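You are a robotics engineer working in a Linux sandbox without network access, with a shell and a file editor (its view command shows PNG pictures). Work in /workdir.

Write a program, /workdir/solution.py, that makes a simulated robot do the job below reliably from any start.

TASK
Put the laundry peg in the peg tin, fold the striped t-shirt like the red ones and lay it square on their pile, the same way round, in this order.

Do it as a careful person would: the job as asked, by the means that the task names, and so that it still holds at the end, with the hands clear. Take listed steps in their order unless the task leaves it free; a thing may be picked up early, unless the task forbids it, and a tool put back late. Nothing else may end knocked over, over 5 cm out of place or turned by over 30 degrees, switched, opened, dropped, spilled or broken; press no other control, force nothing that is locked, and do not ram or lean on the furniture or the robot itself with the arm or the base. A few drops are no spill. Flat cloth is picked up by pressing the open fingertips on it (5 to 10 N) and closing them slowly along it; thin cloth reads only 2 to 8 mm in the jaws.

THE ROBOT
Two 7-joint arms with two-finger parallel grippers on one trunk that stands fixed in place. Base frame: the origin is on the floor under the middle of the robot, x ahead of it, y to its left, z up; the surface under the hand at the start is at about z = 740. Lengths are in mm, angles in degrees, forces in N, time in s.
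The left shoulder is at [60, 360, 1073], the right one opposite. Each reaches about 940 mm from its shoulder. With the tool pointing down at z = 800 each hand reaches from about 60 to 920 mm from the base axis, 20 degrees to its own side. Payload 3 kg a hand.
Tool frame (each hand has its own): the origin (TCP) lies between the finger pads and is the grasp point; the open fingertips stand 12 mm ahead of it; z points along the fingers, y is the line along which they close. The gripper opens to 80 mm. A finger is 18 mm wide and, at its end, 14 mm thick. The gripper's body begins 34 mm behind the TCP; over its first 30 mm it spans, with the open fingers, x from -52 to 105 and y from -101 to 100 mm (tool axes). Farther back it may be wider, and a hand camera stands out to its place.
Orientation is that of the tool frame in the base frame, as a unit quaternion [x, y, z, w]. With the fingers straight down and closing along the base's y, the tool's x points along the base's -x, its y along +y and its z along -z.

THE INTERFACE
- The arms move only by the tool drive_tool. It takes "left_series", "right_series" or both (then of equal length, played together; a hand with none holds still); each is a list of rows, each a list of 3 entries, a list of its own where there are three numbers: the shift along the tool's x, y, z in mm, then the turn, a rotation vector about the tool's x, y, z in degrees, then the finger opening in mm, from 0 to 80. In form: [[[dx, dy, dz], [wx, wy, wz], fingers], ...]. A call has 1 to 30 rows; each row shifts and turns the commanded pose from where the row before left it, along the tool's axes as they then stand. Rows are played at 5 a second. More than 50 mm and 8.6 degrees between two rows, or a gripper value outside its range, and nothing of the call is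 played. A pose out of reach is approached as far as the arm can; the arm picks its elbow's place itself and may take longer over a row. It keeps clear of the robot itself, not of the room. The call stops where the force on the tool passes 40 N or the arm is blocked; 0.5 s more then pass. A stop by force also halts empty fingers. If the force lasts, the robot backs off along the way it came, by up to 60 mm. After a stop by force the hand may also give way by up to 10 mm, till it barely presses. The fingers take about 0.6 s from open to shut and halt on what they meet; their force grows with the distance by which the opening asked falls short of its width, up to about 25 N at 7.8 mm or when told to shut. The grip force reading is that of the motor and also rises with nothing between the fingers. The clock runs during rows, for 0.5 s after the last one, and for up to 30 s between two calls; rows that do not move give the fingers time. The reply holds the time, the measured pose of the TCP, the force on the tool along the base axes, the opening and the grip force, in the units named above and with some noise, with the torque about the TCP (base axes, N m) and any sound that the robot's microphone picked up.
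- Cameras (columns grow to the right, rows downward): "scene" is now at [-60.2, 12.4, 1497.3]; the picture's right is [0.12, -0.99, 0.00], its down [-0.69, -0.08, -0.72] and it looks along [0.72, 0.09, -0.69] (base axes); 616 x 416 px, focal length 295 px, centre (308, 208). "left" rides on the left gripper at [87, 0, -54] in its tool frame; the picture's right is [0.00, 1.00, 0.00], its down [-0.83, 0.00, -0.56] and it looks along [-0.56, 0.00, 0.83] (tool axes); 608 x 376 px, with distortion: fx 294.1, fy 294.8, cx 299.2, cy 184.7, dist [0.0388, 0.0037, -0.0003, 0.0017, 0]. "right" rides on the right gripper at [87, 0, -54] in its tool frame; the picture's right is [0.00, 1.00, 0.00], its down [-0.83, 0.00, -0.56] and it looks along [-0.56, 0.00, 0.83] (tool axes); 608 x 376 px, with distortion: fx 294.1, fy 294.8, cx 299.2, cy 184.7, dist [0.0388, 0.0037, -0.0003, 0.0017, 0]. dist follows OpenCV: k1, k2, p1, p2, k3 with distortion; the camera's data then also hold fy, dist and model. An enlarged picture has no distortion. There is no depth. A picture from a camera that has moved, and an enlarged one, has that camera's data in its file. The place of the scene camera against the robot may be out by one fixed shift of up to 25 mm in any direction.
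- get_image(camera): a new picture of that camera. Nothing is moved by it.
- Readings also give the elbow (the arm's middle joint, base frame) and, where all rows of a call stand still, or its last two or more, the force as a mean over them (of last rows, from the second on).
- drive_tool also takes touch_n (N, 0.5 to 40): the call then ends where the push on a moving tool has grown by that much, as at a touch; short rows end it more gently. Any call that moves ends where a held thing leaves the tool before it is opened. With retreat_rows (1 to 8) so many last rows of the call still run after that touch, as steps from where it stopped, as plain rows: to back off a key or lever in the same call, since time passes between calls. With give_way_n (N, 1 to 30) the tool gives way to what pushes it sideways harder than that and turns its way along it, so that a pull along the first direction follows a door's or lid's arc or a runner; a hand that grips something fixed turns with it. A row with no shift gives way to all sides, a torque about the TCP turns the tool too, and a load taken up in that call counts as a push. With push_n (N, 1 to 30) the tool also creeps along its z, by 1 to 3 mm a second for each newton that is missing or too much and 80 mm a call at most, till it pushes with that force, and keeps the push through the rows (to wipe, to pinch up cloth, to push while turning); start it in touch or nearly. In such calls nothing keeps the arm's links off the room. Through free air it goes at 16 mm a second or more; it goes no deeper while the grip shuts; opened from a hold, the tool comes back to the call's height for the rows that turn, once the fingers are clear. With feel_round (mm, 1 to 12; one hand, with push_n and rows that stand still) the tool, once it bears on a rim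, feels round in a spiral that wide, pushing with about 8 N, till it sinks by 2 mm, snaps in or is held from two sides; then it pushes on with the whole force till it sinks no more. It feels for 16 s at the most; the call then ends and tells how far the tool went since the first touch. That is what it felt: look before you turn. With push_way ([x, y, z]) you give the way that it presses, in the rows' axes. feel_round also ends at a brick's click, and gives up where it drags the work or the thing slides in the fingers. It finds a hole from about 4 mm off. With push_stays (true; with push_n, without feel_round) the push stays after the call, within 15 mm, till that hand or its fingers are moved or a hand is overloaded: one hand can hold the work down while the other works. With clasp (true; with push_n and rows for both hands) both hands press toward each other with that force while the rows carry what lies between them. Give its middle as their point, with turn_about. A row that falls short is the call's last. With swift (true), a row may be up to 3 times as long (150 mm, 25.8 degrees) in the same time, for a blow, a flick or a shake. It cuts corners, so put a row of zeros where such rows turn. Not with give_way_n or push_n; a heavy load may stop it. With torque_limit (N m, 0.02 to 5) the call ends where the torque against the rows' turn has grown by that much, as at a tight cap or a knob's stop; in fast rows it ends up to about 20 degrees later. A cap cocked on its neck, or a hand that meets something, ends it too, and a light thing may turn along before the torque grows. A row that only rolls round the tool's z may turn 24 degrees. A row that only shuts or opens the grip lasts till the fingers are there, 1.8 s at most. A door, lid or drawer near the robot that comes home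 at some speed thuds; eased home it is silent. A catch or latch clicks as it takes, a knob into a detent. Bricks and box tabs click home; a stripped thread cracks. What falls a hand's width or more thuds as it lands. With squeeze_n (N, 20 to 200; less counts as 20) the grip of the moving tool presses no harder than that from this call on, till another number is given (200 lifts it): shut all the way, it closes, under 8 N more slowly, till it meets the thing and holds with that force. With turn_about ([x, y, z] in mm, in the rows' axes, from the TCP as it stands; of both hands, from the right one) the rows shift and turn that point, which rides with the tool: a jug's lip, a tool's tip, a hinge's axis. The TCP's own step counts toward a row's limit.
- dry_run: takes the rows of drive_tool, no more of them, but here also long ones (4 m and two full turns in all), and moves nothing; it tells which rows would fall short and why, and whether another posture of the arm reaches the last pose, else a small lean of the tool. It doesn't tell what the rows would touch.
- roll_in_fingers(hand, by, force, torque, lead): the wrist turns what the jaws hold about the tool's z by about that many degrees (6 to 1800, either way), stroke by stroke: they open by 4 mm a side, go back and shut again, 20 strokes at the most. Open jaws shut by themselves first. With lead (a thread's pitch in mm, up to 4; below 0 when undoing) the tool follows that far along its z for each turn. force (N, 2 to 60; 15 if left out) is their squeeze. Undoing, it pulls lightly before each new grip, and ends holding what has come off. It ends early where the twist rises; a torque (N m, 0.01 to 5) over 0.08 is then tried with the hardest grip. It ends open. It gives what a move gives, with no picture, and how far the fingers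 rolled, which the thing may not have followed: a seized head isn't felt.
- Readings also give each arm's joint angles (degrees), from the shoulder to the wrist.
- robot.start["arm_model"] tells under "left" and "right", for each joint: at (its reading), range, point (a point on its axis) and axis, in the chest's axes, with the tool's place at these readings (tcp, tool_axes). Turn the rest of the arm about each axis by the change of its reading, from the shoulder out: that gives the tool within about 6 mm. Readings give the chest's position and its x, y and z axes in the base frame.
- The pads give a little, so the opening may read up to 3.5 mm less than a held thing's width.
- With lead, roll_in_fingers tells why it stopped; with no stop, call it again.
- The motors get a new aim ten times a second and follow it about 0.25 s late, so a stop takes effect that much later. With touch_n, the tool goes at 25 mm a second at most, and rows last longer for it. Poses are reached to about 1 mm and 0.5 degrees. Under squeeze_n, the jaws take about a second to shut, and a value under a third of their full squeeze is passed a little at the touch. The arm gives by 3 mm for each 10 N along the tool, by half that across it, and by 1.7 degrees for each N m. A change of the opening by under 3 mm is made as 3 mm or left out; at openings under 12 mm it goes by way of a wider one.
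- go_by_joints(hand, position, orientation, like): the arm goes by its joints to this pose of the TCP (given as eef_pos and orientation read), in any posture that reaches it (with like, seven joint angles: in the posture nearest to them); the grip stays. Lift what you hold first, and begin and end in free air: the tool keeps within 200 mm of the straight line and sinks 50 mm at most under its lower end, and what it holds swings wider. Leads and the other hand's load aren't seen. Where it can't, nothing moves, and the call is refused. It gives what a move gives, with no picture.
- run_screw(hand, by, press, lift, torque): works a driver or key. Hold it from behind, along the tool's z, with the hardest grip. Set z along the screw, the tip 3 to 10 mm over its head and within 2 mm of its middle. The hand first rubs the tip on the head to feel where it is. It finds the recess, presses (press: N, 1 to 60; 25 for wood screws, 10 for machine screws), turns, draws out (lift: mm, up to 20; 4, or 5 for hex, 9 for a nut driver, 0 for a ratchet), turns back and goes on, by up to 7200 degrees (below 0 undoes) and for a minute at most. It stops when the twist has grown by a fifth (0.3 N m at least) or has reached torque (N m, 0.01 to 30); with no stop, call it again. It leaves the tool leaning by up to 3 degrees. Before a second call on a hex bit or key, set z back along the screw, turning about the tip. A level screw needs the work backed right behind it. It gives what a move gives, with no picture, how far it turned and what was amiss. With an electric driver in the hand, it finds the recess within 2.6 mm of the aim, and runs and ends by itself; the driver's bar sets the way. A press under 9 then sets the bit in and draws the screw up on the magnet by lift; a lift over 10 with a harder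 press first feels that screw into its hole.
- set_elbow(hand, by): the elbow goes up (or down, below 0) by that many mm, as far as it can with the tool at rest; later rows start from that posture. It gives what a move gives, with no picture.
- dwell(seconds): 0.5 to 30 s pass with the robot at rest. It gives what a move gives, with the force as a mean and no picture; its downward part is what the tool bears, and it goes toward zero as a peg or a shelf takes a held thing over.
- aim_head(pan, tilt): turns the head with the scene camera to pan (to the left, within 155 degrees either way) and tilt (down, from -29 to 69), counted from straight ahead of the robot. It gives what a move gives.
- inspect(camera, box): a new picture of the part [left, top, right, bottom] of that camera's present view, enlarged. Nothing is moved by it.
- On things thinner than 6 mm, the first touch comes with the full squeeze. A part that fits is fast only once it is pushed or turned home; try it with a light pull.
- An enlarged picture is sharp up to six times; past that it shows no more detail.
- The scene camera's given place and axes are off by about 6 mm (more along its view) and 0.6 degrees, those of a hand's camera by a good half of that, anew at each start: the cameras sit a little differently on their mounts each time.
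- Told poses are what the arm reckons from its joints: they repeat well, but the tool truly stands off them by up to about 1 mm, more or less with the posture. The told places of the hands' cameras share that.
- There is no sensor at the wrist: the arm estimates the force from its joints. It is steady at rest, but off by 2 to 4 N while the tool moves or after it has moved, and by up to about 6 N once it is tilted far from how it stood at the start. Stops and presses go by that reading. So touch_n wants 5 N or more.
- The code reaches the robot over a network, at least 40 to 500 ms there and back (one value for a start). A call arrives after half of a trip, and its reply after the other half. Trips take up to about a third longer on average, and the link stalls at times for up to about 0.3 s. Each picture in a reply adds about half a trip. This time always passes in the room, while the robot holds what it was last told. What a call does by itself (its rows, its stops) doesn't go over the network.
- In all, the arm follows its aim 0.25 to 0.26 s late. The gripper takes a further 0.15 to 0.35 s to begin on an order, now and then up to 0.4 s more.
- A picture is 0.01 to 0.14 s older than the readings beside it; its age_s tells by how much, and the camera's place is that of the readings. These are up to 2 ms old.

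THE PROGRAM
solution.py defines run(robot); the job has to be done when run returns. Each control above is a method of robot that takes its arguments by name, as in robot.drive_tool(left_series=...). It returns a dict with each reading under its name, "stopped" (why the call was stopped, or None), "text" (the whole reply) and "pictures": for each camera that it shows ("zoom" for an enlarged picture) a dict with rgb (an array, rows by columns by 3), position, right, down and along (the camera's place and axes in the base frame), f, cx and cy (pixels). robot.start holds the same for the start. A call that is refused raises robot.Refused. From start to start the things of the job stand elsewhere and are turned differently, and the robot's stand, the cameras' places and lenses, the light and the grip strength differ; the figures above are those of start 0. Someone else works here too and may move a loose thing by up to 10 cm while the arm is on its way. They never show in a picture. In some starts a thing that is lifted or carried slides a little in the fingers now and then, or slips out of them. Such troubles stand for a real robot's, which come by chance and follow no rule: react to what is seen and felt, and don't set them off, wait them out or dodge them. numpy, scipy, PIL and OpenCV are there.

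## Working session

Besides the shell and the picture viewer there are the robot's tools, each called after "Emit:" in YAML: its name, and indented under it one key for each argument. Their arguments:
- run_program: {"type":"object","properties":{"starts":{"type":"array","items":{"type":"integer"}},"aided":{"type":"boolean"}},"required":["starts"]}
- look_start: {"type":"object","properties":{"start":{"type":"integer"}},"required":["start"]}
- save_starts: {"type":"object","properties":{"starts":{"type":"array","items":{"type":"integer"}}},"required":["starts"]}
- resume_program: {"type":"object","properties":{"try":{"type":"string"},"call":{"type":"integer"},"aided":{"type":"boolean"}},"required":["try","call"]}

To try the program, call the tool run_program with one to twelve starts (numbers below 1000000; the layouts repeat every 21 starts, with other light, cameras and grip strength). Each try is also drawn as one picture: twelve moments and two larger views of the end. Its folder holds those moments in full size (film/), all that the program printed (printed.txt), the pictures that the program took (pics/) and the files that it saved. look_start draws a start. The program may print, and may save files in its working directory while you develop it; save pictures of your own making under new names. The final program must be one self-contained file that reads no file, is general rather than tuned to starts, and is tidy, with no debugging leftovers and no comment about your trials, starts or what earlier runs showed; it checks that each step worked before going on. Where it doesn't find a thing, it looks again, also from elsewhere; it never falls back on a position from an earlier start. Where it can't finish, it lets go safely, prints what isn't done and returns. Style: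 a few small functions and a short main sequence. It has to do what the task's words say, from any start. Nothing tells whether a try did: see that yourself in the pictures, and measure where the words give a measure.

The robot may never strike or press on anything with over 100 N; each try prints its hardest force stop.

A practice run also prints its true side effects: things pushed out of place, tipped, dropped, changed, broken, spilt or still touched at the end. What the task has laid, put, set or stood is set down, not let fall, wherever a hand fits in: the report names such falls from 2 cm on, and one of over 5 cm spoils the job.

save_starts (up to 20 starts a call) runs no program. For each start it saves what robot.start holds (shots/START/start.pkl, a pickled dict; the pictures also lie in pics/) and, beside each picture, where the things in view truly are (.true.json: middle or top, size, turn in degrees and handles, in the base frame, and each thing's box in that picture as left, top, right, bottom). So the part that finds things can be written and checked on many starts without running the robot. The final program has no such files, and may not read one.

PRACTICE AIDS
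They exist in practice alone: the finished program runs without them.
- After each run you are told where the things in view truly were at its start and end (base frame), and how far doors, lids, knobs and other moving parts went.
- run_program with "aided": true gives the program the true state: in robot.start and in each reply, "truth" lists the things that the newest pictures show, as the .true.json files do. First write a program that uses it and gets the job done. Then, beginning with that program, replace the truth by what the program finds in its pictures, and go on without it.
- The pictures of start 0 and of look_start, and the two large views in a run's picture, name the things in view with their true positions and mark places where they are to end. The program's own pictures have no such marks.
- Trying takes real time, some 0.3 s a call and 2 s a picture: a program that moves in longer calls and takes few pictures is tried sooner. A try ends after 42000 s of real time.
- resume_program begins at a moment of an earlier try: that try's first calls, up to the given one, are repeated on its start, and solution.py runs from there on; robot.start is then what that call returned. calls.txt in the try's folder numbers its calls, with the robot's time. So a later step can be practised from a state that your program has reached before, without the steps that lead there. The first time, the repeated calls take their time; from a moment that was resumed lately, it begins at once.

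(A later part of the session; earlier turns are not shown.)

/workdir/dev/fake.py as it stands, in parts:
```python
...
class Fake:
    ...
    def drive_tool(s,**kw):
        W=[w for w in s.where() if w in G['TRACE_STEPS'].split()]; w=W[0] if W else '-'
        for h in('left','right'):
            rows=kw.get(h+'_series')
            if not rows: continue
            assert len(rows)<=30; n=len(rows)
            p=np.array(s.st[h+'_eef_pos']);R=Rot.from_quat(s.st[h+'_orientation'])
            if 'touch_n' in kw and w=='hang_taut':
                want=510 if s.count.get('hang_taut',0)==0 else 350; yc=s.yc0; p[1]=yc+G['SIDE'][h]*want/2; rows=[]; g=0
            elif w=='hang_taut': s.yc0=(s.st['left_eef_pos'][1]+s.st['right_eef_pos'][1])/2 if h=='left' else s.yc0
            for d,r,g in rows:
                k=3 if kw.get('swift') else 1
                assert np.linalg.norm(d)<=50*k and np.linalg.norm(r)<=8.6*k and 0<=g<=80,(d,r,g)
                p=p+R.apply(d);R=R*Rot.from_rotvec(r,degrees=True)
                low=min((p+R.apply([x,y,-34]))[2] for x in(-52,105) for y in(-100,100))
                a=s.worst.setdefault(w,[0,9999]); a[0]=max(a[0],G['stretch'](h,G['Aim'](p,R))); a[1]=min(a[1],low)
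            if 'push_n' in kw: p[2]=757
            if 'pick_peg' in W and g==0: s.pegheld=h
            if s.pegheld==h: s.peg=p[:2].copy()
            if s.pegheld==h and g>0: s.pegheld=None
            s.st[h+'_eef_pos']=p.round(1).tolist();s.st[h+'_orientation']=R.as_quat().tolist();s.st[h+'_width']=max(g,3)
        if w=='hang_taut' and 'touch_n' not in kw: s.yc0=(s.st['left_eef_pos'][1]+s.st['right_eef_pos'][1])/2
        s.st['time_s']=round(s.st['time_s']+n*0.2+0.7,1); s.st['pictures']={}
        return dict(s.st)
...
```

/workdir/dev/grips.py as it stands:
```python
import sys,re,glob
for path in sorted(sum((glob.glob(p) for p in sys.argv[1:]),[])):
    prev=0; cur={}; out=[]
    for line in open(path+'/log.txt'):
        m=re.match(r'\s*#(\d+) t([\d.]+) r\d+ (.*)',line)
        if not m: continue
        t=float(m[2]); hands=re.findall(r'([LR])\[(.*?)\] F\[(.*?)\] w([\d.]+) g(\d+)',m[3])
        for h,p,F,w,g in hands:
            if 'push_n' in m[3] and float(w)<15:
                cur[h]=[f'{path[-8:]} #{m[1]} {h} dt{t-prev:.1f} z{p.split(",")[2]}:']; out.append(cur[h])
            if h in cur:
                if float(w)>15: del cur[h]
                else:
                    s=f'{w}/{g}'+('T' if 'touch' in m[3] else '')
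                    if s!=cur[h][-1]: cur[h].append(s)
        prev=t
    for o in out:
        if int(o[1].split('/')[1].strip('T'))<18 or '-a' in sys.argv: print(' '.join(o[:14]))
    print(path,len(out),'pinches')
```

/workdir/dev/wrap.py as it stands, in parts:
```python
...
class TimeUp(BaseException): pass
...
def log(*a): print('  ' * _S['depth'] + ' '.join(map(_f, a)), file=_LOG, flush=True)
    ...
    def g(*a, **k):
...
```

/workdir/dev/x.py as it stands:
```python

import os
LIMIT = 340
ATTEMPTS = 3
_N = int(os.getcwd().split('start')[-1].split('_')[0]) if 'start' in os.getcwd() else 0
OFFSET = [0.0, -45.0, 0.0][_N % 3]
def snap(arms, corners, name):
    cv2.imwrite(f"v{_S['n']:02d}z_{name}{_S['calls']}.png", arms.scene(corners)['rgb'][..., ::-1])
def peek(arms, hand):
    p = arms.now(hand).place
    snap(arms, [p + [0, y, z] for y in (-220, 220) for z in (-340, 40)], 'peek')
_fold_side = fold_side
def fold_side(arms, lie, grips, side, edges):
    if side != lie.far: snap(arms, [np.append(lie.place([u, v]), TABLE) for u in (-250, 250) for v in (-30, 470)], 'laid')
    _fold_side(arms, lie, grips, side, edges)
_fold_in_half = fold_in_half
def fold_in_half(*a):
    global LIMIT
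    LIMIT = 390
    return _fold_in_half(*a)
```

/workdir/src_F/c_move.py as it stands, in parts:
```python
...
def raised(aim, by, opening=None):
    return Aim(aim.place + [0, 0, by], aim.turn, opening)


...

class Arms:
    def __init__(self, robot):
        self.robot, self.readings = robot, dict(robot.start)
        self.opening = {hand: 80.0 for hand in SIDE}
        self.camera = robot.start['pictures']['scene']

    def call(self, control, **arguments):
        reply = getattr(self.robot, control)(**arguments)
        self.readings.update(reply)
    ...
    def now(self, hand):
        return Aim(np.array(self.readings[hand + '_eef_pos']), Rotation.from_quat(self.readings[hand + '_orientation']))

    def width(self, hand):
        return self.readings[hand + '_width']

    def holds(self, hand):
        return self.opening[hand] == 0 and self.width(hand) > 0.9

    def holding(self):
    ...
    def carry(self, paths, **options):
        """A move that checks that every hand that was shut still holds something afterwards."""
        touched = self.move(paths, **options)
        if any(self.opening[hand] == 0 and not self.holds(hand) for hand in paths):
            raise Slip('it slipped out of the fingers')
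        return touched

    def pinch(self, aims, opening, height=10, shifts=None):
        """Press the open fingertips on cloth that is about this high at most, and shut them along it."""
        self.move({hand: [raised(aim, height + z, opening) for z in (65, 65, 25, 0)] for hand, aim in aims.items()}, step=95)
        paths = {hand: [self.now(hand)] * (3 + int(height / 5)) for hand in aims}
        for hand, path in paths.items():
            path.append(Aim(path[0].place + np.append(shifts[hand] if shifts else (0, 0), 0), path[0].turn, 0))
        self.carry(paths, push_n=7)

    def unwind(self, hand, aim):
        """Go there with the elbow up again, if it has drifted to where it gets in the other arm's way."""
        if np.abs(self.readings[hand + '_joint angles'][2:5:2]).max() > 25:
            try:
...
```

```bash
cd /workdir; python3 - <<'E'
p='src/c_move.py'; s=open(p).read()
s=s.replace('''        return self.opening[hand] == 0 and self.width(hand) > 0.9
''','''        return self.opening[hand] == 0 and self.width(hand) > 0.9 and self.squeeze(hand) > 1.2
''')
s=s.replace('''    def holds(self, hand):''','''    def squeeze(self, hand):
        return self.readings[hand + '_grasp_force']

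    def holds(self, hand):''')
s=s.replace('''        self.carry(paths, push_n=7)
''','''        self.carry(paths, push_n=7)
        weak = [hand for hand in aims if self.squeeze(hand) < 13]
        if weak and RESHUT:
            self.carry({hand: [raised(self.now(hand), 2, opening) for opening in (12, 12, 0)] for hand in weak}, rest=2)
''')
s=s.replace("class Arms:","RESHUT = True\n\n\nclass Arms:")
open(p,'w').write(s)
p='dev/fake.py'; s=open(p).read()
s=s.replace("s.st[h+'_width']=max(g,3)","s.st[h+'_width']=max(g,3);s.st[h+'_grasp_force']=25*(g==0)")
open(p,'w').write(s)
E
echo "RESHUT = _N % 4 != 0" >> dev/x.py
dev/build.sh dev/x.py; for n in 0 1; do python3 dev/fake.py $n 2>&1 | tail -5; done; python3 dev/grips.py 'runs/010_*' | head -50
```

```text
sim time 173.5
{}
sim time 192.4
{'fold_in_half': (700, 752)}
0_start0 #34 R dt6.8 z 756: 5.0/7 4.7/6 0.0/20T
0_start0 #71 R dt3.8 z 759: 3.2/15 3.1/15 2.9/25T 2.9/25 2.9/25T 2.9/25
0_start0 #77 L dt6.7 z 755: 4.7/6 4.1/6 4.1/5T 4.1/6
0_start0 #96 L dt2.4 z 754: 3.6/14
runs/010_start0 12 pinches
0_start1 #47 L dt6.7 z 755: 6.0/7 5.5/5 5.2/4T
0_start1 #57 L dt6.7 z 756: 4.8/7 4.0/4 0.0/24T
0_start1 #74 L dt6.7 z 754: 5.0/8 5.0/7 4.5/6T
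0_start1 #84 L dt6.7 z 754: 4.0/4 3.8/3 2.5/30T 2.5/30 2.5/30T 2.5/31
0_start1 #93 R dt6.7 z 758: 5.2/4 3.0/30 3.0/30T 2.8/30
0_start1 #110 L dt6.7 z 755: 4.2/7 4.0/7 3.8/6T
0_start1 #120 L dt6.7 z 758: 5.0/6 4.0/3
runs/010_start1 10 pinches
_start10 #34 L dt6.6 z 755: 4.3/5 2.3/44 2.3/44T 2.3/44 2.3/44T 2.3/44
_start10 #43 R dt6.5 z 754: 4.7/5 3.1/44 3.1/44T 2.7/44
_start10 #86 L dt6.6 z 755: 4.3/7 4.3/7T 4.3/7 4.3/6 4.3/6T 3.9/6
_start10 #104 L dt6.6 z 755: 4.3/10 3.9/9 3.9/9T 3.9/8
_start10 #130 L dt6.5 z 756: 3.9/9
runs/010_start10 13 pinches
_start13 #65 R dt6.6 z 757: 3.2/5 1.9/36 1.9/35T 1.9/36 1.9/36T 1.9/35 1.7/36 1.7/35T 1.7/36
_start13 #83 L dt6.6 z 754: 3.7/11 3.7/11T 3.7/11 3.7/12T 3.6/10
_start13 #127 L dt6.7 z 755: 3.9/4 2.6/36 2.6/36T 2.6/36
_start13 #136 L dt6.6 z 755: 4.1/5 3.9/4
runs/010_start13 11 pinches
_start15 #41 R dt7.1 z 762: 3.6/4 0.0/26
_start15 #55 L dt6.7 z 754: 4.2/5 2.0/33 2.0/33T 2.0/33 2.0/33T 2.0/34
_start15 #64 R dt6.7 z 755: 3.1/5 2.8/5 2.6/4T 2.6/5 2.6/4 2.4/3T 2.4/4 2.4/3 2.4/3T 1.8/33
_start15 #73 L dt6.7 z 756: 4.4/8 3.9/6 4.0/6T 4.0/6
_start15 #82 L dt6.7 z 754: 3.0/4 2.9/3 2.9/3T 1.8/33
_start15 #92 L dt2.5 z 754: 0.8/2 0.3/0
runs/010_start15 8 pinches
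0_start2 #47 L dt6.5 z 755: 4.6/6 4.4/5 4.2/5T 4.2/5
0_start2 #56 L dt6.5 z 755: 2.6/5 2.2/5 2.0/5T 2.0/4 2.0/3T 2.0/5 2.0/4 0.6/0T 0.6/0 0.6/0T 0.6/0 0.6/0T 0.6/0
0_start2 #66 R dt6.6 z 755: 4.2/9 4.0/9 4.0/8T 4.0/8
0_start2 #112 R dt7.0 z 757: 4.2/3 2.0/29 2.0/30 2.0/29 2.0/29T 2.0/29
0_start2 #118 L dt6.5 z 755: 4.8/5 4.4/4 0.0/22T
runs/010_start2 9 pinches
0_start3 #28 R dt7.0 z 760: 1.0/1 0.6/0 0.6/0T 0.6/0
0_start3 #57 R dt6.7 z 757: 5.8/5 5.0/3 2.9/0T 0.0/22 0.0/23
runs/010_start3 4 pinches
0_start4 #47 L dt6.6 z 757: 5.9/9 4.6/31 4.6/31T 4.6/31 4.6/30T 4.6/31 4.3/31 4.3/31T 4.3/31
0_start4 #56 R dt6.6 z 756: 5.3/7 5.0/6 5.0/6T
0_start4 #75 L dt6.5 z 755: 4.6/8 4.3/7 4.3/7T 4.0/6
0_start4 #92 L dt6.6 z 755: 4.6/6 4.3/5 4.3/5T
0_start4 #102 L dt6.5 z 757: 4.0/10 4.0/9 4.0/9T 4.0/9 4.0/9T 4.0/9 3.6/8 4.0/9T 4.0/9
0_start4 #111 R dt6.6 z 754: 3.3/4 2.3/31 2.3/31T 2.0/31
0_start4 #120 R dt6.6 z 754: 5.0/4 2.0/31 2.0/31T 2.0/30
runs/010_start4 10 pinches
0_start5 #80 L dt6.7 z 755: 3.4/7 3.1/5 3.1/5T 2.8/4
0_start5 #109 R dt7.1 z 758: 8.4/7 4.8/37 4.5/36 4.5/36T
```

Emit:
run_program:
  starts: [21,22,23,24,25,28,30,31,32,34,36,37]
  aided: true

```text
start 21: the program ran to its end; ended at 341 s after 128 calls; force stops 0; side effects: yd tee is still touched; picture: runs/019_start21/film.png
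truly, at the start (base frame, mm): laundry peg middle [622.0, -131.0, 748.0], turned -34.0 degrees; tin top [740.0, 400.0, 744.0], turned 0.0 degrees; striped t-shirt middle [801.0, 102.0, 762.0], its own corners (two of the hem, then the upper outer ends) [[752.0, 74.0, 743.0], [804.0, 108.0, 742.0], [839.0, 43.0, 741.0], [747.0, 212.0, 742.0]], the middle of its top edge [843.0, 141.0, 742.0], 22% lying open; peg tin middle [740.0, 400.0, 757.0], turned 0.0 degrees; folded red t-shirt middle [763.0, -341.0, 771.0], turned -64.0 degrees; folded red t-shirt middle [760.0, -341.0, 750.0], turned -67.0 degrees
truly, at the end (base frame, mm): laundry peg middle [721.0, 403.0, 752.0], turned 0.0 degrees; tin top [740.0, 400.0, 744.0], turned 0.0 degrees; striped t-shirt middle [668.0, 46.0, 1067.0], its own corners (two of the hem, then the upper outer ends) [[652.0, 177.0, 866.0], [706.0, -83.0, 858.0], [678.0, -164.0, 1190.0], [699.0, 201.0, 1129.0]], the middle of its top edge [617.0, 72.0, 1147.0], 18% lying open
TIME UP
sim time 340.9

start 22: the program ran to its end; ended at 345 s after 154 calls; force stops 0; side effects: yd tee is still touched; picture: runs/019_start22/film.png
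truly, at the start (base frame, mm): laundry peg middle [690.0, -282.0, 748.0], turned -3.0 degrees; tin top [740.0, 250.0, 744.0], turned 0.0 degrees; striped t-shirt middle [721.0, -49.0, 762.0], its own corners (two of the hem, then the upper outer ends) [[670.0, -72.0, 743.0], [725.0, -44.0, 742.0], [752.0, -112.0, 741.0], [679.0, 67.0, 742.0]], the middle of its top edge [767.0, -15.0, 742.0], 22% lying open; peg tin middle [740.0, 250.0, 757.0], turned 0.0 degrees
truly, at the end (base frame, mm): laundry peg middle [721.0, 251.0, 752.0], turned 0.0 degrees; tin top [740.0, 251.0, 744.0], turned 0.0 degrees; striped t-shirt middle [784.0, -15.0, 754.0], its own corners (two of the hem, then the upper outer ends) [[837.0, 223.0, 818.0], [765.0, 48.0, 741.0], [852.0, -241.0, 752.0], [589.0, 50.0, 749.0]], the middle of its top edge [691.0, -152.0, 742.0], 56% lying open; peg tin middle [740.0, 251.0, 757.0], turned 0.0 degrees; clay flower pot middle [1140.0, 460.0, 789.0], turned -90.0 degrees
peg: it slipped out of the fingers
TIME UP
sim time 345.2

start 23: the program ran to its end; ended at 341 s after 147 calls; force stops 0; side effects: none; picture: runs/019_start23/film.png
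truly, at the start (base frame, mm): laundry peg middle [671.0, -229.0, 748.0], turned -78.0 degrees; tin top [740.0, 250.0, 744.0], turned 0.0 degrees; striped t-shirt middle [708.0, -58.0, 762.0], its own corners (two of the hem, then the upper outer ends) [[653.0, -63.0, 743.0], [714.0, -53.0, 742.0], [720.0, -127.0, 741.0], [704.0, 65.0, 742.0]], the middle of its top edge [763.0, -39.0, 742.0], 22% lying open; folded red t-shirt middle [773.0, -421.0, 771.0], turned -74.0 degrees; folded red t-shirt middle [771.0, -413.0, 750.0], turned -77.0 degrees; peg tin middle [740.0, 250.0, 757.0], turned 0.0 degrees
truly, at the end (base frame, mm): laundry peg middle [723.0, 250.0, 752.0], turned 180.0 degrees; tin top [740.0, 250.0, 744.0], turned 0.0 degrees; striped t-shirt middle [624.0, 8.0, 750.0], its own corners (two of the hem, then the upper outer ends) [[729.0, -192.0, 742.0], [573.0, -209.0, 744.0], [634.0, 117.0, 746.0], [772.0, 78.0, 743.0]], the middle of its top edge [575.0, 183.0, 742.0], 57% lying open; peg tin middle [740.0, 250.0, 757.0], turned 0.0 degrees; folded red t-shirt middle [773.0, -421.0, 771.0], turned -74.0 degrees; folded red t-shirt middle [771.0, -413.0, 750.0], turned -77.0 degrees
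peg: it slipped out of the fingers
TIME UP
sim time 340.4

start 24: the program ran to its end; ended at 341 s after 153 calls; force stops 0; side effects: yd tee is still touched; picture: runs/019_start24/film.png
truly, at the start (base frame, mm): laundry peg middle [604.0, -82.0, 748.0], turned 130.0 degrees; tin top [740.0, 350.0, 744.0], turned 0.0 degrees; striped t-shirt middle [737.0, 79.0, 762.0], its own corners (two of the hem, then the upper outer ends) [[695.0, 44.0, 743.0], [740.0, 86.0, 742.0], [785.0, 28.0, 741.0], [665.0, 179.0, 742.0]], the middle of its top edge [773.0, 125.0, 742.0], 22% lying open; peg tin middle [740.0, 350.0, 757.0], turned 0.0 degrees
truly, at the end (base frame, mm): laundry peg middle [721.0, 349.0, 752.0], turned -180.0 degrees; tin top [740.0, 350.0, 744.0], turned 0.0 degrees; striped t-shirt middle [655.0, 30.0, 1029.0], its own corners (two of the hem, then the upper outer ends) [[663.0, -159.0, 1149.0], [625.0, -159.0, 951.0], [592.0, 125.0, 863.0], [721.0, 111.0, 1178.0]], the middle of its top edge [606.0, 180.0, 1039.0], 21% lying open
TIME UP
sim time 340.8

start 25: the program ran to its end; ended at 343 s after 159 calls; force stops 0; side effects: yd tee is still touched; picture: runs/019_start25/film.png
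truly, at the start (base frame, mm): laundry peg middle [663.0, -196.0, 748.0], turned -82.0 degrees; tin top [740.0, 350.0, 744.0], turned 0.0 degrees; striped t-shirt middle [689.0, 44.0, 762.0], its own corners (two of the hem, then the upper outer ends) [[636.0, 29.0, 743.0], [694.0, 49.0, 742.0], [711.0, -22.0, 741.0], [664.0, 165.0, 742.0]], the middle of its top edge [740.0, 72.0, 742.0], 22% lying open; peg tin middle [740.0, 350.0, 757.0], turned 0.0 degrees; folded red t-shirt middle [688.0, -373.0, 771.0], turned -90.0 degrees; folded red t-shirt middle [686.0, -371.0, 750.0], turned -92.0 degrees
truly, at the end (base frame, mm): laundry peg middle [722.0, 347.0, 752.0], turned 180.0 degrees; tin top [740.0, 350.0, 744.0], turned 0.0 degrees; striped t-shirt middle [657.0, 37.0, 746.0], its own corners (two of the hem, then the upper outer ends) [[487.0, -109.0, 723.0], [763.0, -180.0, 742.0], [882.0, 124.0, 745.0], [656.0, 156.0, 762.0]], the middle of its top edge [647.0, 217.0, 742.0], 72% lying open; folded red t-shirt middle [686.0, -371.0, 750.0], turned -92.0 degrees; folded red t-shirt middle [688.0, -374.0, 771.0], turned -90.0 degrees; peg tin middle [740.0, 350.0, 757.0], turned 0.0 degrees
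TIME UP
sim time 342.9

start 28: the program ran to its end; ended at 340 s after 171 calls; force stops 0; side effects: none; picture: runs/019_start28/film.png
truly, at the start (base frame, mm): laundry peg middle [664.0, -202.0, 748.0], turned -179.0 degrees; tin top [740.0, 350.0, 744.0], turned 0.0 degrees; striped t-shirt middle [735.0, 8.0, 762.0], its own corners (two of the hem, then the upper outer ends) [[693.0, -28.0, 743.0], [737.0, 15.0, 742.0], [784.0, -41.0, 741.0], [659.0, 106.0, 741.0]], the middle of its top edge [768.0, 55.0, 742.0], 22% lying open; folded red t-shirt middle [741.0, -358.0, 771.0], turned -84.0 degrees; folded red t-shirt middle [741.0, -352.0, 750.0], turned -87.0 degrees; peg tin middle [740.0, 350.0, 757.0], turned 0.0 degrees
truly, at the end (base frame, mm): laundry peg middle [725.0, 350.0, 752.0], turned -180.0 degrees; tin top [740.0, 350.0, 744.0], turned 0.0 degrees; striped t-shirt middle [656.0, -49.0, 746.0], its own corners (two of the hem, then the upper outer ends) [[563.0, 177.0, 745.0], [772.0, 153.0, 742.0], [866.0, -126.0, 741.0], [629.0, -179.0, 747.0]], the middle of its top edge [644.0, -242.0, 742.0], 74% lying open; peg tin middle [740.0, 350.0, 757.0], turned 0.0 degrees
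TIME UP
sim time 340.2

start 30: the program ran to its end; ended at 390 s after 184 calls; force stops 0; side effects: none; picture: runs/019_start30/film.png
truly, at the start (base frame, mm): laundry peg middle [794.0, -301.0, 748.0], turned -29.0 degrees; tin top [740.0, 250.0, 744.0], turned 0.0 degrees; striped t-shirt middle [702.0, -75.0, 762.0], its own corners (two of the hem, then the upper outer ends) [[653.0, -101.0, 743.0], [706.0, -69.0, 742.0], [739.0, -135.0, 741.0], [652.0, 37.0, 742.0]], the middle of its top edge [746.0, -37.0, 742.0], 22% lying open; peg tin middle [740.0, 250.0, 757.0], turned 0.0 degrees
truly, at the end (base frame, mm): laundry peg middle [722.0, 248.0, 752.0], turned 0.0 degrees; tin top [740.0, 250.0, 744.0], turned 0.0 degrees; striped t-shirt middle [786.0, -471.0, 793.0], its own corners (two of the hem, then the upper outer ends) [[777.0, -448.0, 783.0], [847.0, -565.0, 765.0], [906.0, -424.0, 802.0], [838.0, -333.0, 745.0]], the middle of its top edge [881.0, -468.0, 764.0], 33% lying open; folded red t-shirt middle [759.0, -486.0, 771.0], turned -69.0 degrees; folded red t-shirt middle [757.0, -482.0, 750.0], turned -72.0 degrees; peg tin middle [740.0, 250.0, 757.0], turned 0.0 degrees
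shirt: it slipped out of the fingers
TIME UP
sim time 390.4

start 31: the program ran to its end; ended at 342 s after 125 calls; force stops 0; side effects: yd tee is still touched; picture: runs/019_start31/film.png
truly, at the start (base frame, mm): laundry peg middle [578.0, -137.0, 748.0], turned 104.0 degrees; tin top [740.0, 300.0, 744.0], turned 0.0 degrees; striped t-shirt middle [762.0, -1.0, 762.0], its own corners (two of the hem, then the upper outer ends) [[725.0, -43.0, 743.0], [763.0, 6.0, 742.0], [817.0, -45.0, 741.0], [675.0, 87.0, 742.0]], the middle of its top edge [790.0, 50.0, 742.0], 22% lying open; peg tin middle [740.0, 300.0, 757.0], turned 0.0 degrees; folded red t-shirt middle [842.0, -396.0, 771.0], turned -92.0 degrees; folded red t-shirt middle [841.0, -395.0, 750.0], turned -95.0 degrees
truly, at the end (base frame, mm): laundry peg middle [723.0, 300.0, 752.0], turned 180.0 degrees; tin top [740.0, 300.0, 744.0], turned 0.0 degrees; striped t-shirt middle [669.0, -188.0, 961.0], its own corners (two of the hem, then the upper outer ends) [[596.0, -244.0, 862.0], [656.0, -57.0, 746.0], [692.0, -195.0, 786.0], [632.0, -232.0, 1154.0]], the middle of its top edge [709.0, -267.0, 1029.0], 16% lying open
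TIME UP
sim time 342.1

start 32: the program ran to its end; ended at 343 s after 166 calls; force stops 0; side effects: yd tee is still touched; picture: runs/019_start32/film.png
truly, at the start (base frame, mm): laundry peg middle [726.0, -218.0, 748.0], turned 22.0 degrees; tin top [740.0, 350.0, 744.0], turned 0.0 degrees; striped t-shirt middle [686.0, 9.0, 762.0], its own corners (two of the hem, then the upper outer ends) [[643.0, -27.0, 743.0], [688.0, 16.0, 742.0], [734.0, -41.0, 741.0], [612.0, 108.0, 742.0]], the middle of its top edge [720.0, 56.0, 742.0], 22% lying open
truly, at the end (base frame, mm): laundry peg middle [727.0, 340.0, 750.0], turned 4.0 degrees; tin top [740.0, 350.0, 744.0], turned 0.0 degrees; striped t-shirt middle [739.0, -34.0, 767.0], its own corners (two of the hem, then the upper outer ends) [[759.0, 219.0, 768.0], [666.0, 100.0, 742.0], [716.0, -197.0, 741.0], [591.0, -16.0, 748.0]], the middle of its top edge [742.0, -192.0, 761.0], 43% lying open; peg tin middle [740.0, 350.0, 757.0], turned 0.0 degrees; folded red t-shirt middle [759.0, -395.0, 771.0], turned -109.0 degrees; folded red t-shirt middle [757.0, -389.0, 750.0], turned -112.0 degrees
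shirt: the striped t-shirt is not in view
TIME UP
sim time 342.7

start 34: the program ran to its end; ended at 341 s after 170 calls; force stops 0; side effects: none; picture: runs/019_start34/film.png
truly, at the start (base frame, mm): laundry peg middle [761.0, -152.0, 748.0], turned -54.0 degrees; tin top [740.0, 350.0, 744.0], turned 0.0 degrees; striped t-shirt middle [767.0, 52.0, 762.0], its own corners (two of the hem, then the upper outer ends) [[716.0, 30.0, 743.0], [771.0, 58.0, 742.0], [798.0, -10.0, 741.0], [725.0, 168.0, 742.0]], the middle of its top edge [813.0, 87.0, 742.0], 22% lying open; peg tin middle [740.0, 350.0, 757.0], turned 0.0 degrees
truly, at the end (base frame, mm): laundry peg middle [722.0, 350.0, 752.0], turned 0.0 degrees; tin top [740.0, 350.0, 744.0], turned 0.0 degrees; striped t-shirt middle [624.0, 59.0, 753.0], its own corners (two of the hem, then the upper outer ends) [[658.0, -107.0, 749.0], [558.0, -161.0, 746.0], [606.0, 197.0, 747.0], [688.0, 162.0, 752.0]], the middle of its top edge [623.0, 236.0, 742.0], 50% lying open; peg tin middle [740.0, 350.0, 757.0], turned 0.0 degrees; folded red t-shirt middle [813.0, -328.0, 771.0], turned -74.0 degrees; folded red t-shirt middle [812.0, -320.0, 750.0], turned -77.0 degrees
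shirt: the shirt does not lie flat
TIME UP
sim time 341.2

start 36: the program ran to its end; ended at 391 s after 175 calls; force stops 0; side effects: yd tee is still touched; picture: runs/019_start36/film.png
truly, at the start (base frame, mm): laundry peg middle [836.0, -243.0, 748.0], turned 15.0 degrees; tin top [740.0, 300.0, 744.0], turned 0.0 degrees; striped t-shirt middle [737.0, -70.0, 762.0], its own corners (two of the hem, then the upper outer ends) [[698.0, -109.0, 743.0], [739.0, -63.0, 742.0], [789.0, -117.0, 741.0], [657.0, 23.0, 742.0]], the middle of its top edge [768.0, -22.0, 742.0], 22% lying open; peg tin middle [740.0, 300.0, 757.0], turned 0.0 degrees; folded red t-shirt middle [798.0, -439.0, 771.0], turned -78.0 degrees; folded red t-shirt middle [797.0, -430.0, 750.0], turned -81.0 degrees
truly, at the end (base frame, mm): laundry peg middle [721.0, 302.0, 752.0], turned 0.0 degrees; tin top [740.0, 300.0, 744.0], turned 0.0 degrees; striped t-shirt middle [655.0, 26.0, 764.0], its own corners (two of the hem, then the upper outer ends) [[656.0, 280.0, 884.0], [629.0, 137.0, 742.0], [712.0, -147.0, 741.0], [667.0, -51.0, 764.0]], the middle of its top edge [624.0, -142.0, 759.0], 31% lying open; peg tin middle [740.0, 300.0, 757.0], turned 0.0 degrees; folded red t-shirt middle [797.0, -430.0, 750.0], turned -81.0 degrees; folded red t-shirt middle [798.0, -439.0, 771.0], turned -78.0 degrees
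shirt: it slipped out of the fingers
TIME UP
sim time 390.5

start 37: the program ran to its end; ended at 342 s after 130 calls; force stops 0; side effects: yd tee is still touched; picture: runs/019_start37/film.png
truly, at the start (base frame, mm): laundry peg middle [616.0, -138.0, 748.0], turned 106.0 degrees; tin top [740.0, 350.0, 744.0], turned 0.0 degrees; striped t-shirt middle [692.0, 26.0, 762.0], its own corners (two of the hem, then the upper outer ends) [[641.0, 3.0, 743.0], [696.0, 32.0, 742.0], [724.0, -35.0, 741.0], [648.0, 142.0, 742.0]], the middle of its top edge [738.0, 61.0, 742.0], 22% lying open; peg tin middle [740.0, 350.0, 757.0], turned 0.0 degrees; folded red t-shirt middle [776.0, -353.0, 771.0], turned -76.0 degrees; folded red t-shirt middle [775.0, -344.0, 750.0], turned -79.0 degrees
truly, at the end (base frame, mm): laundry peg middle [722.0, 351.0, 752.0], turned 180.0 degrees; tin top [740.0, 350.0, 744.0], turned 0.0 degrees; striped t-shirt middle [747.0, -7.0, 751.0], its own corners (two of the hem, then the upper outer ends) [[653.0, -92.0, 754.0], [801.0, -252.0, 800.0], [555.0, -63.0, 747.0], [778.0, 202.0, 750.0]], the middle of its top edge [682.0, 147.0, 742.0], 58% lying open; folded red t-shirt middle [776.0, -354.0, 771.0], turned -76.0 degrees; folded red t-shirt middle [775.0, -344.0, 750.0], turned -79.0 degrees; peg tin middle [740.0, 350.0, 757.0], turned 0.0 degrees
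TIME UP
sim time 341.9
```

```bash
cd /workdir; cat > dev/story.py <<'E'
import sys,re
for path in sys.argv[1:]:
    print('=====',path)
    t='0'; started=False; v=''; w=''
    for line in open(path+'/log.txt'):
        s=line.strip()
        m=re.match(r'#(\d+) t([\d.]+)',s)
        if m: t=f'#{m[1]}/{float(m[2]):.0f}'; w=' '.join(a+'/'+b for a,b in re.findall(r' w([\d.]+) g(\d+)',s))
        if s.startswith('view'): v=s.split()[1][:3]
        if s.startswith('> pinch_corner'): started=True
        if not started: continue
        s=re.sub(r'\.00','',s).replace(', ',',')
        if s.startswith('< hang_taut'): print(' ',t,v,s[17:-1].replace('front False','b').replace('front True','F').replace('span ','').replace('mis ','').replace('depth ','d'),w)
        elif s.startswith('> regrip'): print(' ',t,'regrip keep',s.split(')')[-1].split('[')[0])
        elif s.startswith('> lay_across'): print(' ',t,'LAY',s.split()[-1])
        elif re.match('> (take_far|fold_in_half|lay_on_pile|draw_corner|let_go)',s): print(' ',t,s[2:].replace('. ','')[:30])
        elif re.match('< (fit_far_half|near_fold|outline_of|pinch_corner|overhang|stray)',s): print(' ',t,v,s[2:])
        elif s.startswith('< pinch_far_side'): print(' ',t,'pinched',w)
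        elif s.startswith('!') and 'fold_sides' not in s: print(' ',t,'!!!!',s[3:70],w)
E
python3 dev/story.py runs/019_start{21,22,23,24} | cut -c1-130
```

```text
===== runs/019_start21
  #29/57 v09 pinch_corner (left,[740.9,200.0])
  #29/57 take_far_corner left
  #38/87 v11 447 0.11 [[227,352],[-218,298]] d334 F 4.0/4 4.1/5
  #38/87 regrip keep  left 
  #48/119 v13 559 0.38 [[221,346],[-166,-6]] d278 b 3.8/4 2.5/3
  #48/119 regrip keep  right 
  #58/150 v15 332 0.31 [[159,316],[148,-6]] d390 F 3.2/2 2.5/3
  #58/150 LAY False
  #64/165 v16 fit_far_half (Lie([614.3,-155.9],86.3),0.64)
  #64/165 v16 near_fold ([101.9,118.6],14.10)
  #68/172 pinched 2.0/20
  #70/177 v17 324 0.15 [[211,306],[166,-6]] d446 b 2.0/20 3.1/20
  #70/177 LAY True
  #76/191 v18 fit_far_half (Lie([608.6,-191.4],85.7),1)
  #76/191 v18 near_fold ([93.9,120.4],5.63)
  #79/197 !!!! pinch_far_side it slipped out of the fingers 0.0/2 2.5/21
  #80/199 take_far_corner right
  #89/233 v20 506 0.21 [[108,375],[-166,20]] d250 b 3.2/3 2.3/20
  #91/235 take_far_corner right
  #100/268 v22 496 0.20 [[67,405],[-166,0]] d278 b 4.1/5 2.3/20
  #100/268 regrip keep  right 
  #110/293 v24 317 0.26 [[98,359],[-228,348]] d432 b 4.0/20 2.3/20
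  #110/293 regrip keep  right 
  #120/324 v26 435 0.39 [[165,93],[-128,400]] d306 b 3.2/4 2.3/20
  #120/324 regrip keep  left 
===== runs/019_start22
  #53/76 v15 pinch_corner (right,[674.0,48.6])
  #53/76 take_far_corner right
  #62/107 v17 425 0.39 [[253,310],[-140,221]] d278 F 4.8/11 2.4/44
  #62/107 regrip keep  left 
  #72/137 v19 366 0.23 [[178,378],[154,12]] d376 F 4.7/10 4.6/10
  #72/137 LAY False
  #78/150 v20 fit_far_half (Lie([595.1,-252.1],82.2),0.46)
  #78/150 v20 near_fold ([84.7,59.2],62.45)
  #81/156 !!!! pinch_far_side it slipped out of the fingers 0.0/32 2.3/44
  #82/157 take_far_corner right
  #90/179 v22 479 0.25 [[6,421],[-166,8]] d320 b 1.9/44 2.2/44
  #90/179 regrip keep  right 
  #100/210 v24 549 0.34 [[205,341],[-166,-6]] d278 b 4.1/11 2.2/44
  #100/210 regrip keep  right 
  #109/230 v26 392 0.24 [[169,335],[148,-6]] d404 b 1.9/44 2.2/44
  #109/230 LAY False
  #115/245 v27 fit_far_half (Lie([579.6,-166.8],78.4),0.87)
  #115/245 v27 near_fold ([27.1,124.0],12.48)
  #118/251 !!!! pinch_far_side it slipped out of the fingers 0.0/6 2.0/44
  #119/252 take_far_corner right
  #128/280 v29 515 0.31 [[79,423],[-166,30]] d278 b 1.9/44 2.0/44
  #128/280 regrip keep  right 
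  #137/298 v31 288 0.23 [[131,0],[-166,12]] d432 b 2.9/44 2.0/44
  #137/298 regrip keep  left 
  #147/329 v33 512 0.25 [[149,-6],[-222,324]] d306 b 2.9/44 3.8/12
  #147/329 regrip keep  left 
===== runs/019_start23
  #54/95 v15 pinch_corner (right,[687.4,50.1])
  #54/95 take_far_corner right
  #62/116 v17 415 0.31 [[247,328],[-146,183]] d264 b 4.5/25 1.9/25
  #62/116 regrip keep  left 
  #72/148 v19 352 0.31 [[205,365],[130,12]] d432 F 4.5/25 4.2/4
  #72/148 LAY False
  #78/163 v20 fit_far_half (Lie([593.7,-224.9],86.7),0.74)
  #78/163 v20 near_fold ([98.8,20.3],30.28)
  #82/171 pinched 3.8/25
  #84/177 v21 360 0.17 [[199,365],[149,18]] d418 b 1.9/20 3.8/25
  #84/177 LAY True
  #90/191 v22 fit_far_half (Lie([609.6,-212.3],87.0),0.84)
  #90/191 v22 near_fold ([98.2,109.6],4.15)
  #93/197 pinched 2.2/20 2.2/14
  #95/204 v23 377 0.20 [[227,352],[160,6]] d404 F 2.2/20 2.2/13
  #95/204 LAY False
  #101/219 v24 fit_far_half (Lie([595.5,-229.1],92.3),0.57)
  #101/219 v24 near_fold ([80.0,65.7],1.63)
  #105/231 pinched 1.3/25 3.8/4
  #107/238 v25 377 0.19 [[205,359],[155,-6]] d432 b 1.3/25 2.6/25
  #107/238 LAY True
  #113/254 v26 fit_far_half (Lie([613.5,-214.2],89.2),0.68)
  #113/254 v26 near_fold ([100.0,96.9],3.56)
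  #117/266 pinched 2.9/5
  #119/273 v27 367 0.18 [[199,365],[149,6]] d446 F 2.2/17 2.6/4
  #119/273 LAY True
  #125/288 v28 fit_far_half (Lie([616.6,-240.1],95.3),0.64)
  #125/288 v28 near_fold ([94.6,57.7],1.25)
  #128/294 pinched 2.2/16 3.8/23
  #130/300 v29 352 0.15 [[197,327],[149,0]] d446 b 2.2/16 3.8/23
  #130/300 LAY True
  #136/313 v30 fit_far_half (Lie([591.7,-262.4],92.7),0.46)
  #136/313 v30 near_fold ([75.9,57.7],3.15)
  #140/321 pinched 2.2/25
  #142/328 v31 368 0.19 [[227,352],[160,12]] d432 F 2.2/25 3.5/24
  #142/328 LAY False
===== runs/019_start24
  #28/36 v09 pinch_corner (right,[659.8,163.6])
  #28/36 take_far_corner right
  #36/59 v11 435 0.35 [[235,288],[-159,114]] d250 b 4.3/5 1.6/30
  #36/59 regrip keep  left 
  #45/77 v13 449 0.30 [[119,366],[-147,89]] d250 b 4.3/5 2.5/30
  #45/77 regrip keep  left 
  #54/98 v15 380 0.29 [[235,346],[119,-6]] d446 F 4.0/5 3.7/5
  #54/98 LAY False
  #60/112 v16 fit_far_half (Lie([582.7,-177.0],86.1),0.38)
  #60/112 v16 near_fold ([87.9,40.5],48.80)
  #63/118 pinched 1.9/13 3.7/22
  #65/124 v17 372 0.20 [[193,359],[118,-6]] d446 b 1.9/13 3.7/22
  #65/124 LAY True
  #71/137 v18 fit_far_half (Lie([582.6,-180.3],80.2),0.45)
  #71/137 v18 near_fold ([80.0,110.7],8.70)
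  #74/142 pinched 1.2/1 2.5/30
  #75/145 !!!! hang_taut it slipped out of the fingers 0.9/0 2.5/30
  #76/147 take_far_corner right
  #84/171 v20 496 0.22 [[137,390],[-160,20]] d250 b 4.0/4 2.5/30
  #86/173 take_far_corner right
  #94/198 v22 521 0.34 [[205,359],[-148,-6]] d278 b 4.7/3 2.5/30
  #94/198 regrip keep  right 
  #103/219 !!!! hang_taut it slipped out of the fingers 0.0/24 2.5/31
  #104/221 take_far_corner right
  #112/245 v25 529 0.38 [[199,359],[-142,-6]] d264 b 1.9/30 2.5/30
  #112/245 regrip keep  right 
  #121/268 v27 403 0.30 [[166,348],[93,-6]] d376 F 2.2/11 2.5/30
  #121/268 LAY False
  #127/281 v28 fit_far_half (Lie([524.1,-120.3],70.8),0.40)
  #127/281 v28 near_fold ([14.2,159.1],11.57)
  #130/287 pinched 2.2/11 2.5/30
  #132/294 v29 382 0.21 [[221,334],[160,-6]] d446 b 1.9/12 2.5/30
  #132/294 LAY True
  #138/307 v30 fit_far_half (Lie([582.6,-188.2],87.2),0.67)
  #138/307 v30 near_fold ([68.0,87.6],3.53)
  #141/313 pinched 2.5/30 3.1/13
  #143/319 v31 380 0.22 [[209,346],[130,-6]] d446 F 2.5/30 3.1/13
  #143/319 LAY True
  #149/332 v32 fit_far_half (Lie([566.0,-197.7],84.7),0.53)
  #149/332 v32 near_fold ([49.4,93.7],1.38)
  #152/338 pinched 2.2/30 2.2/18
```

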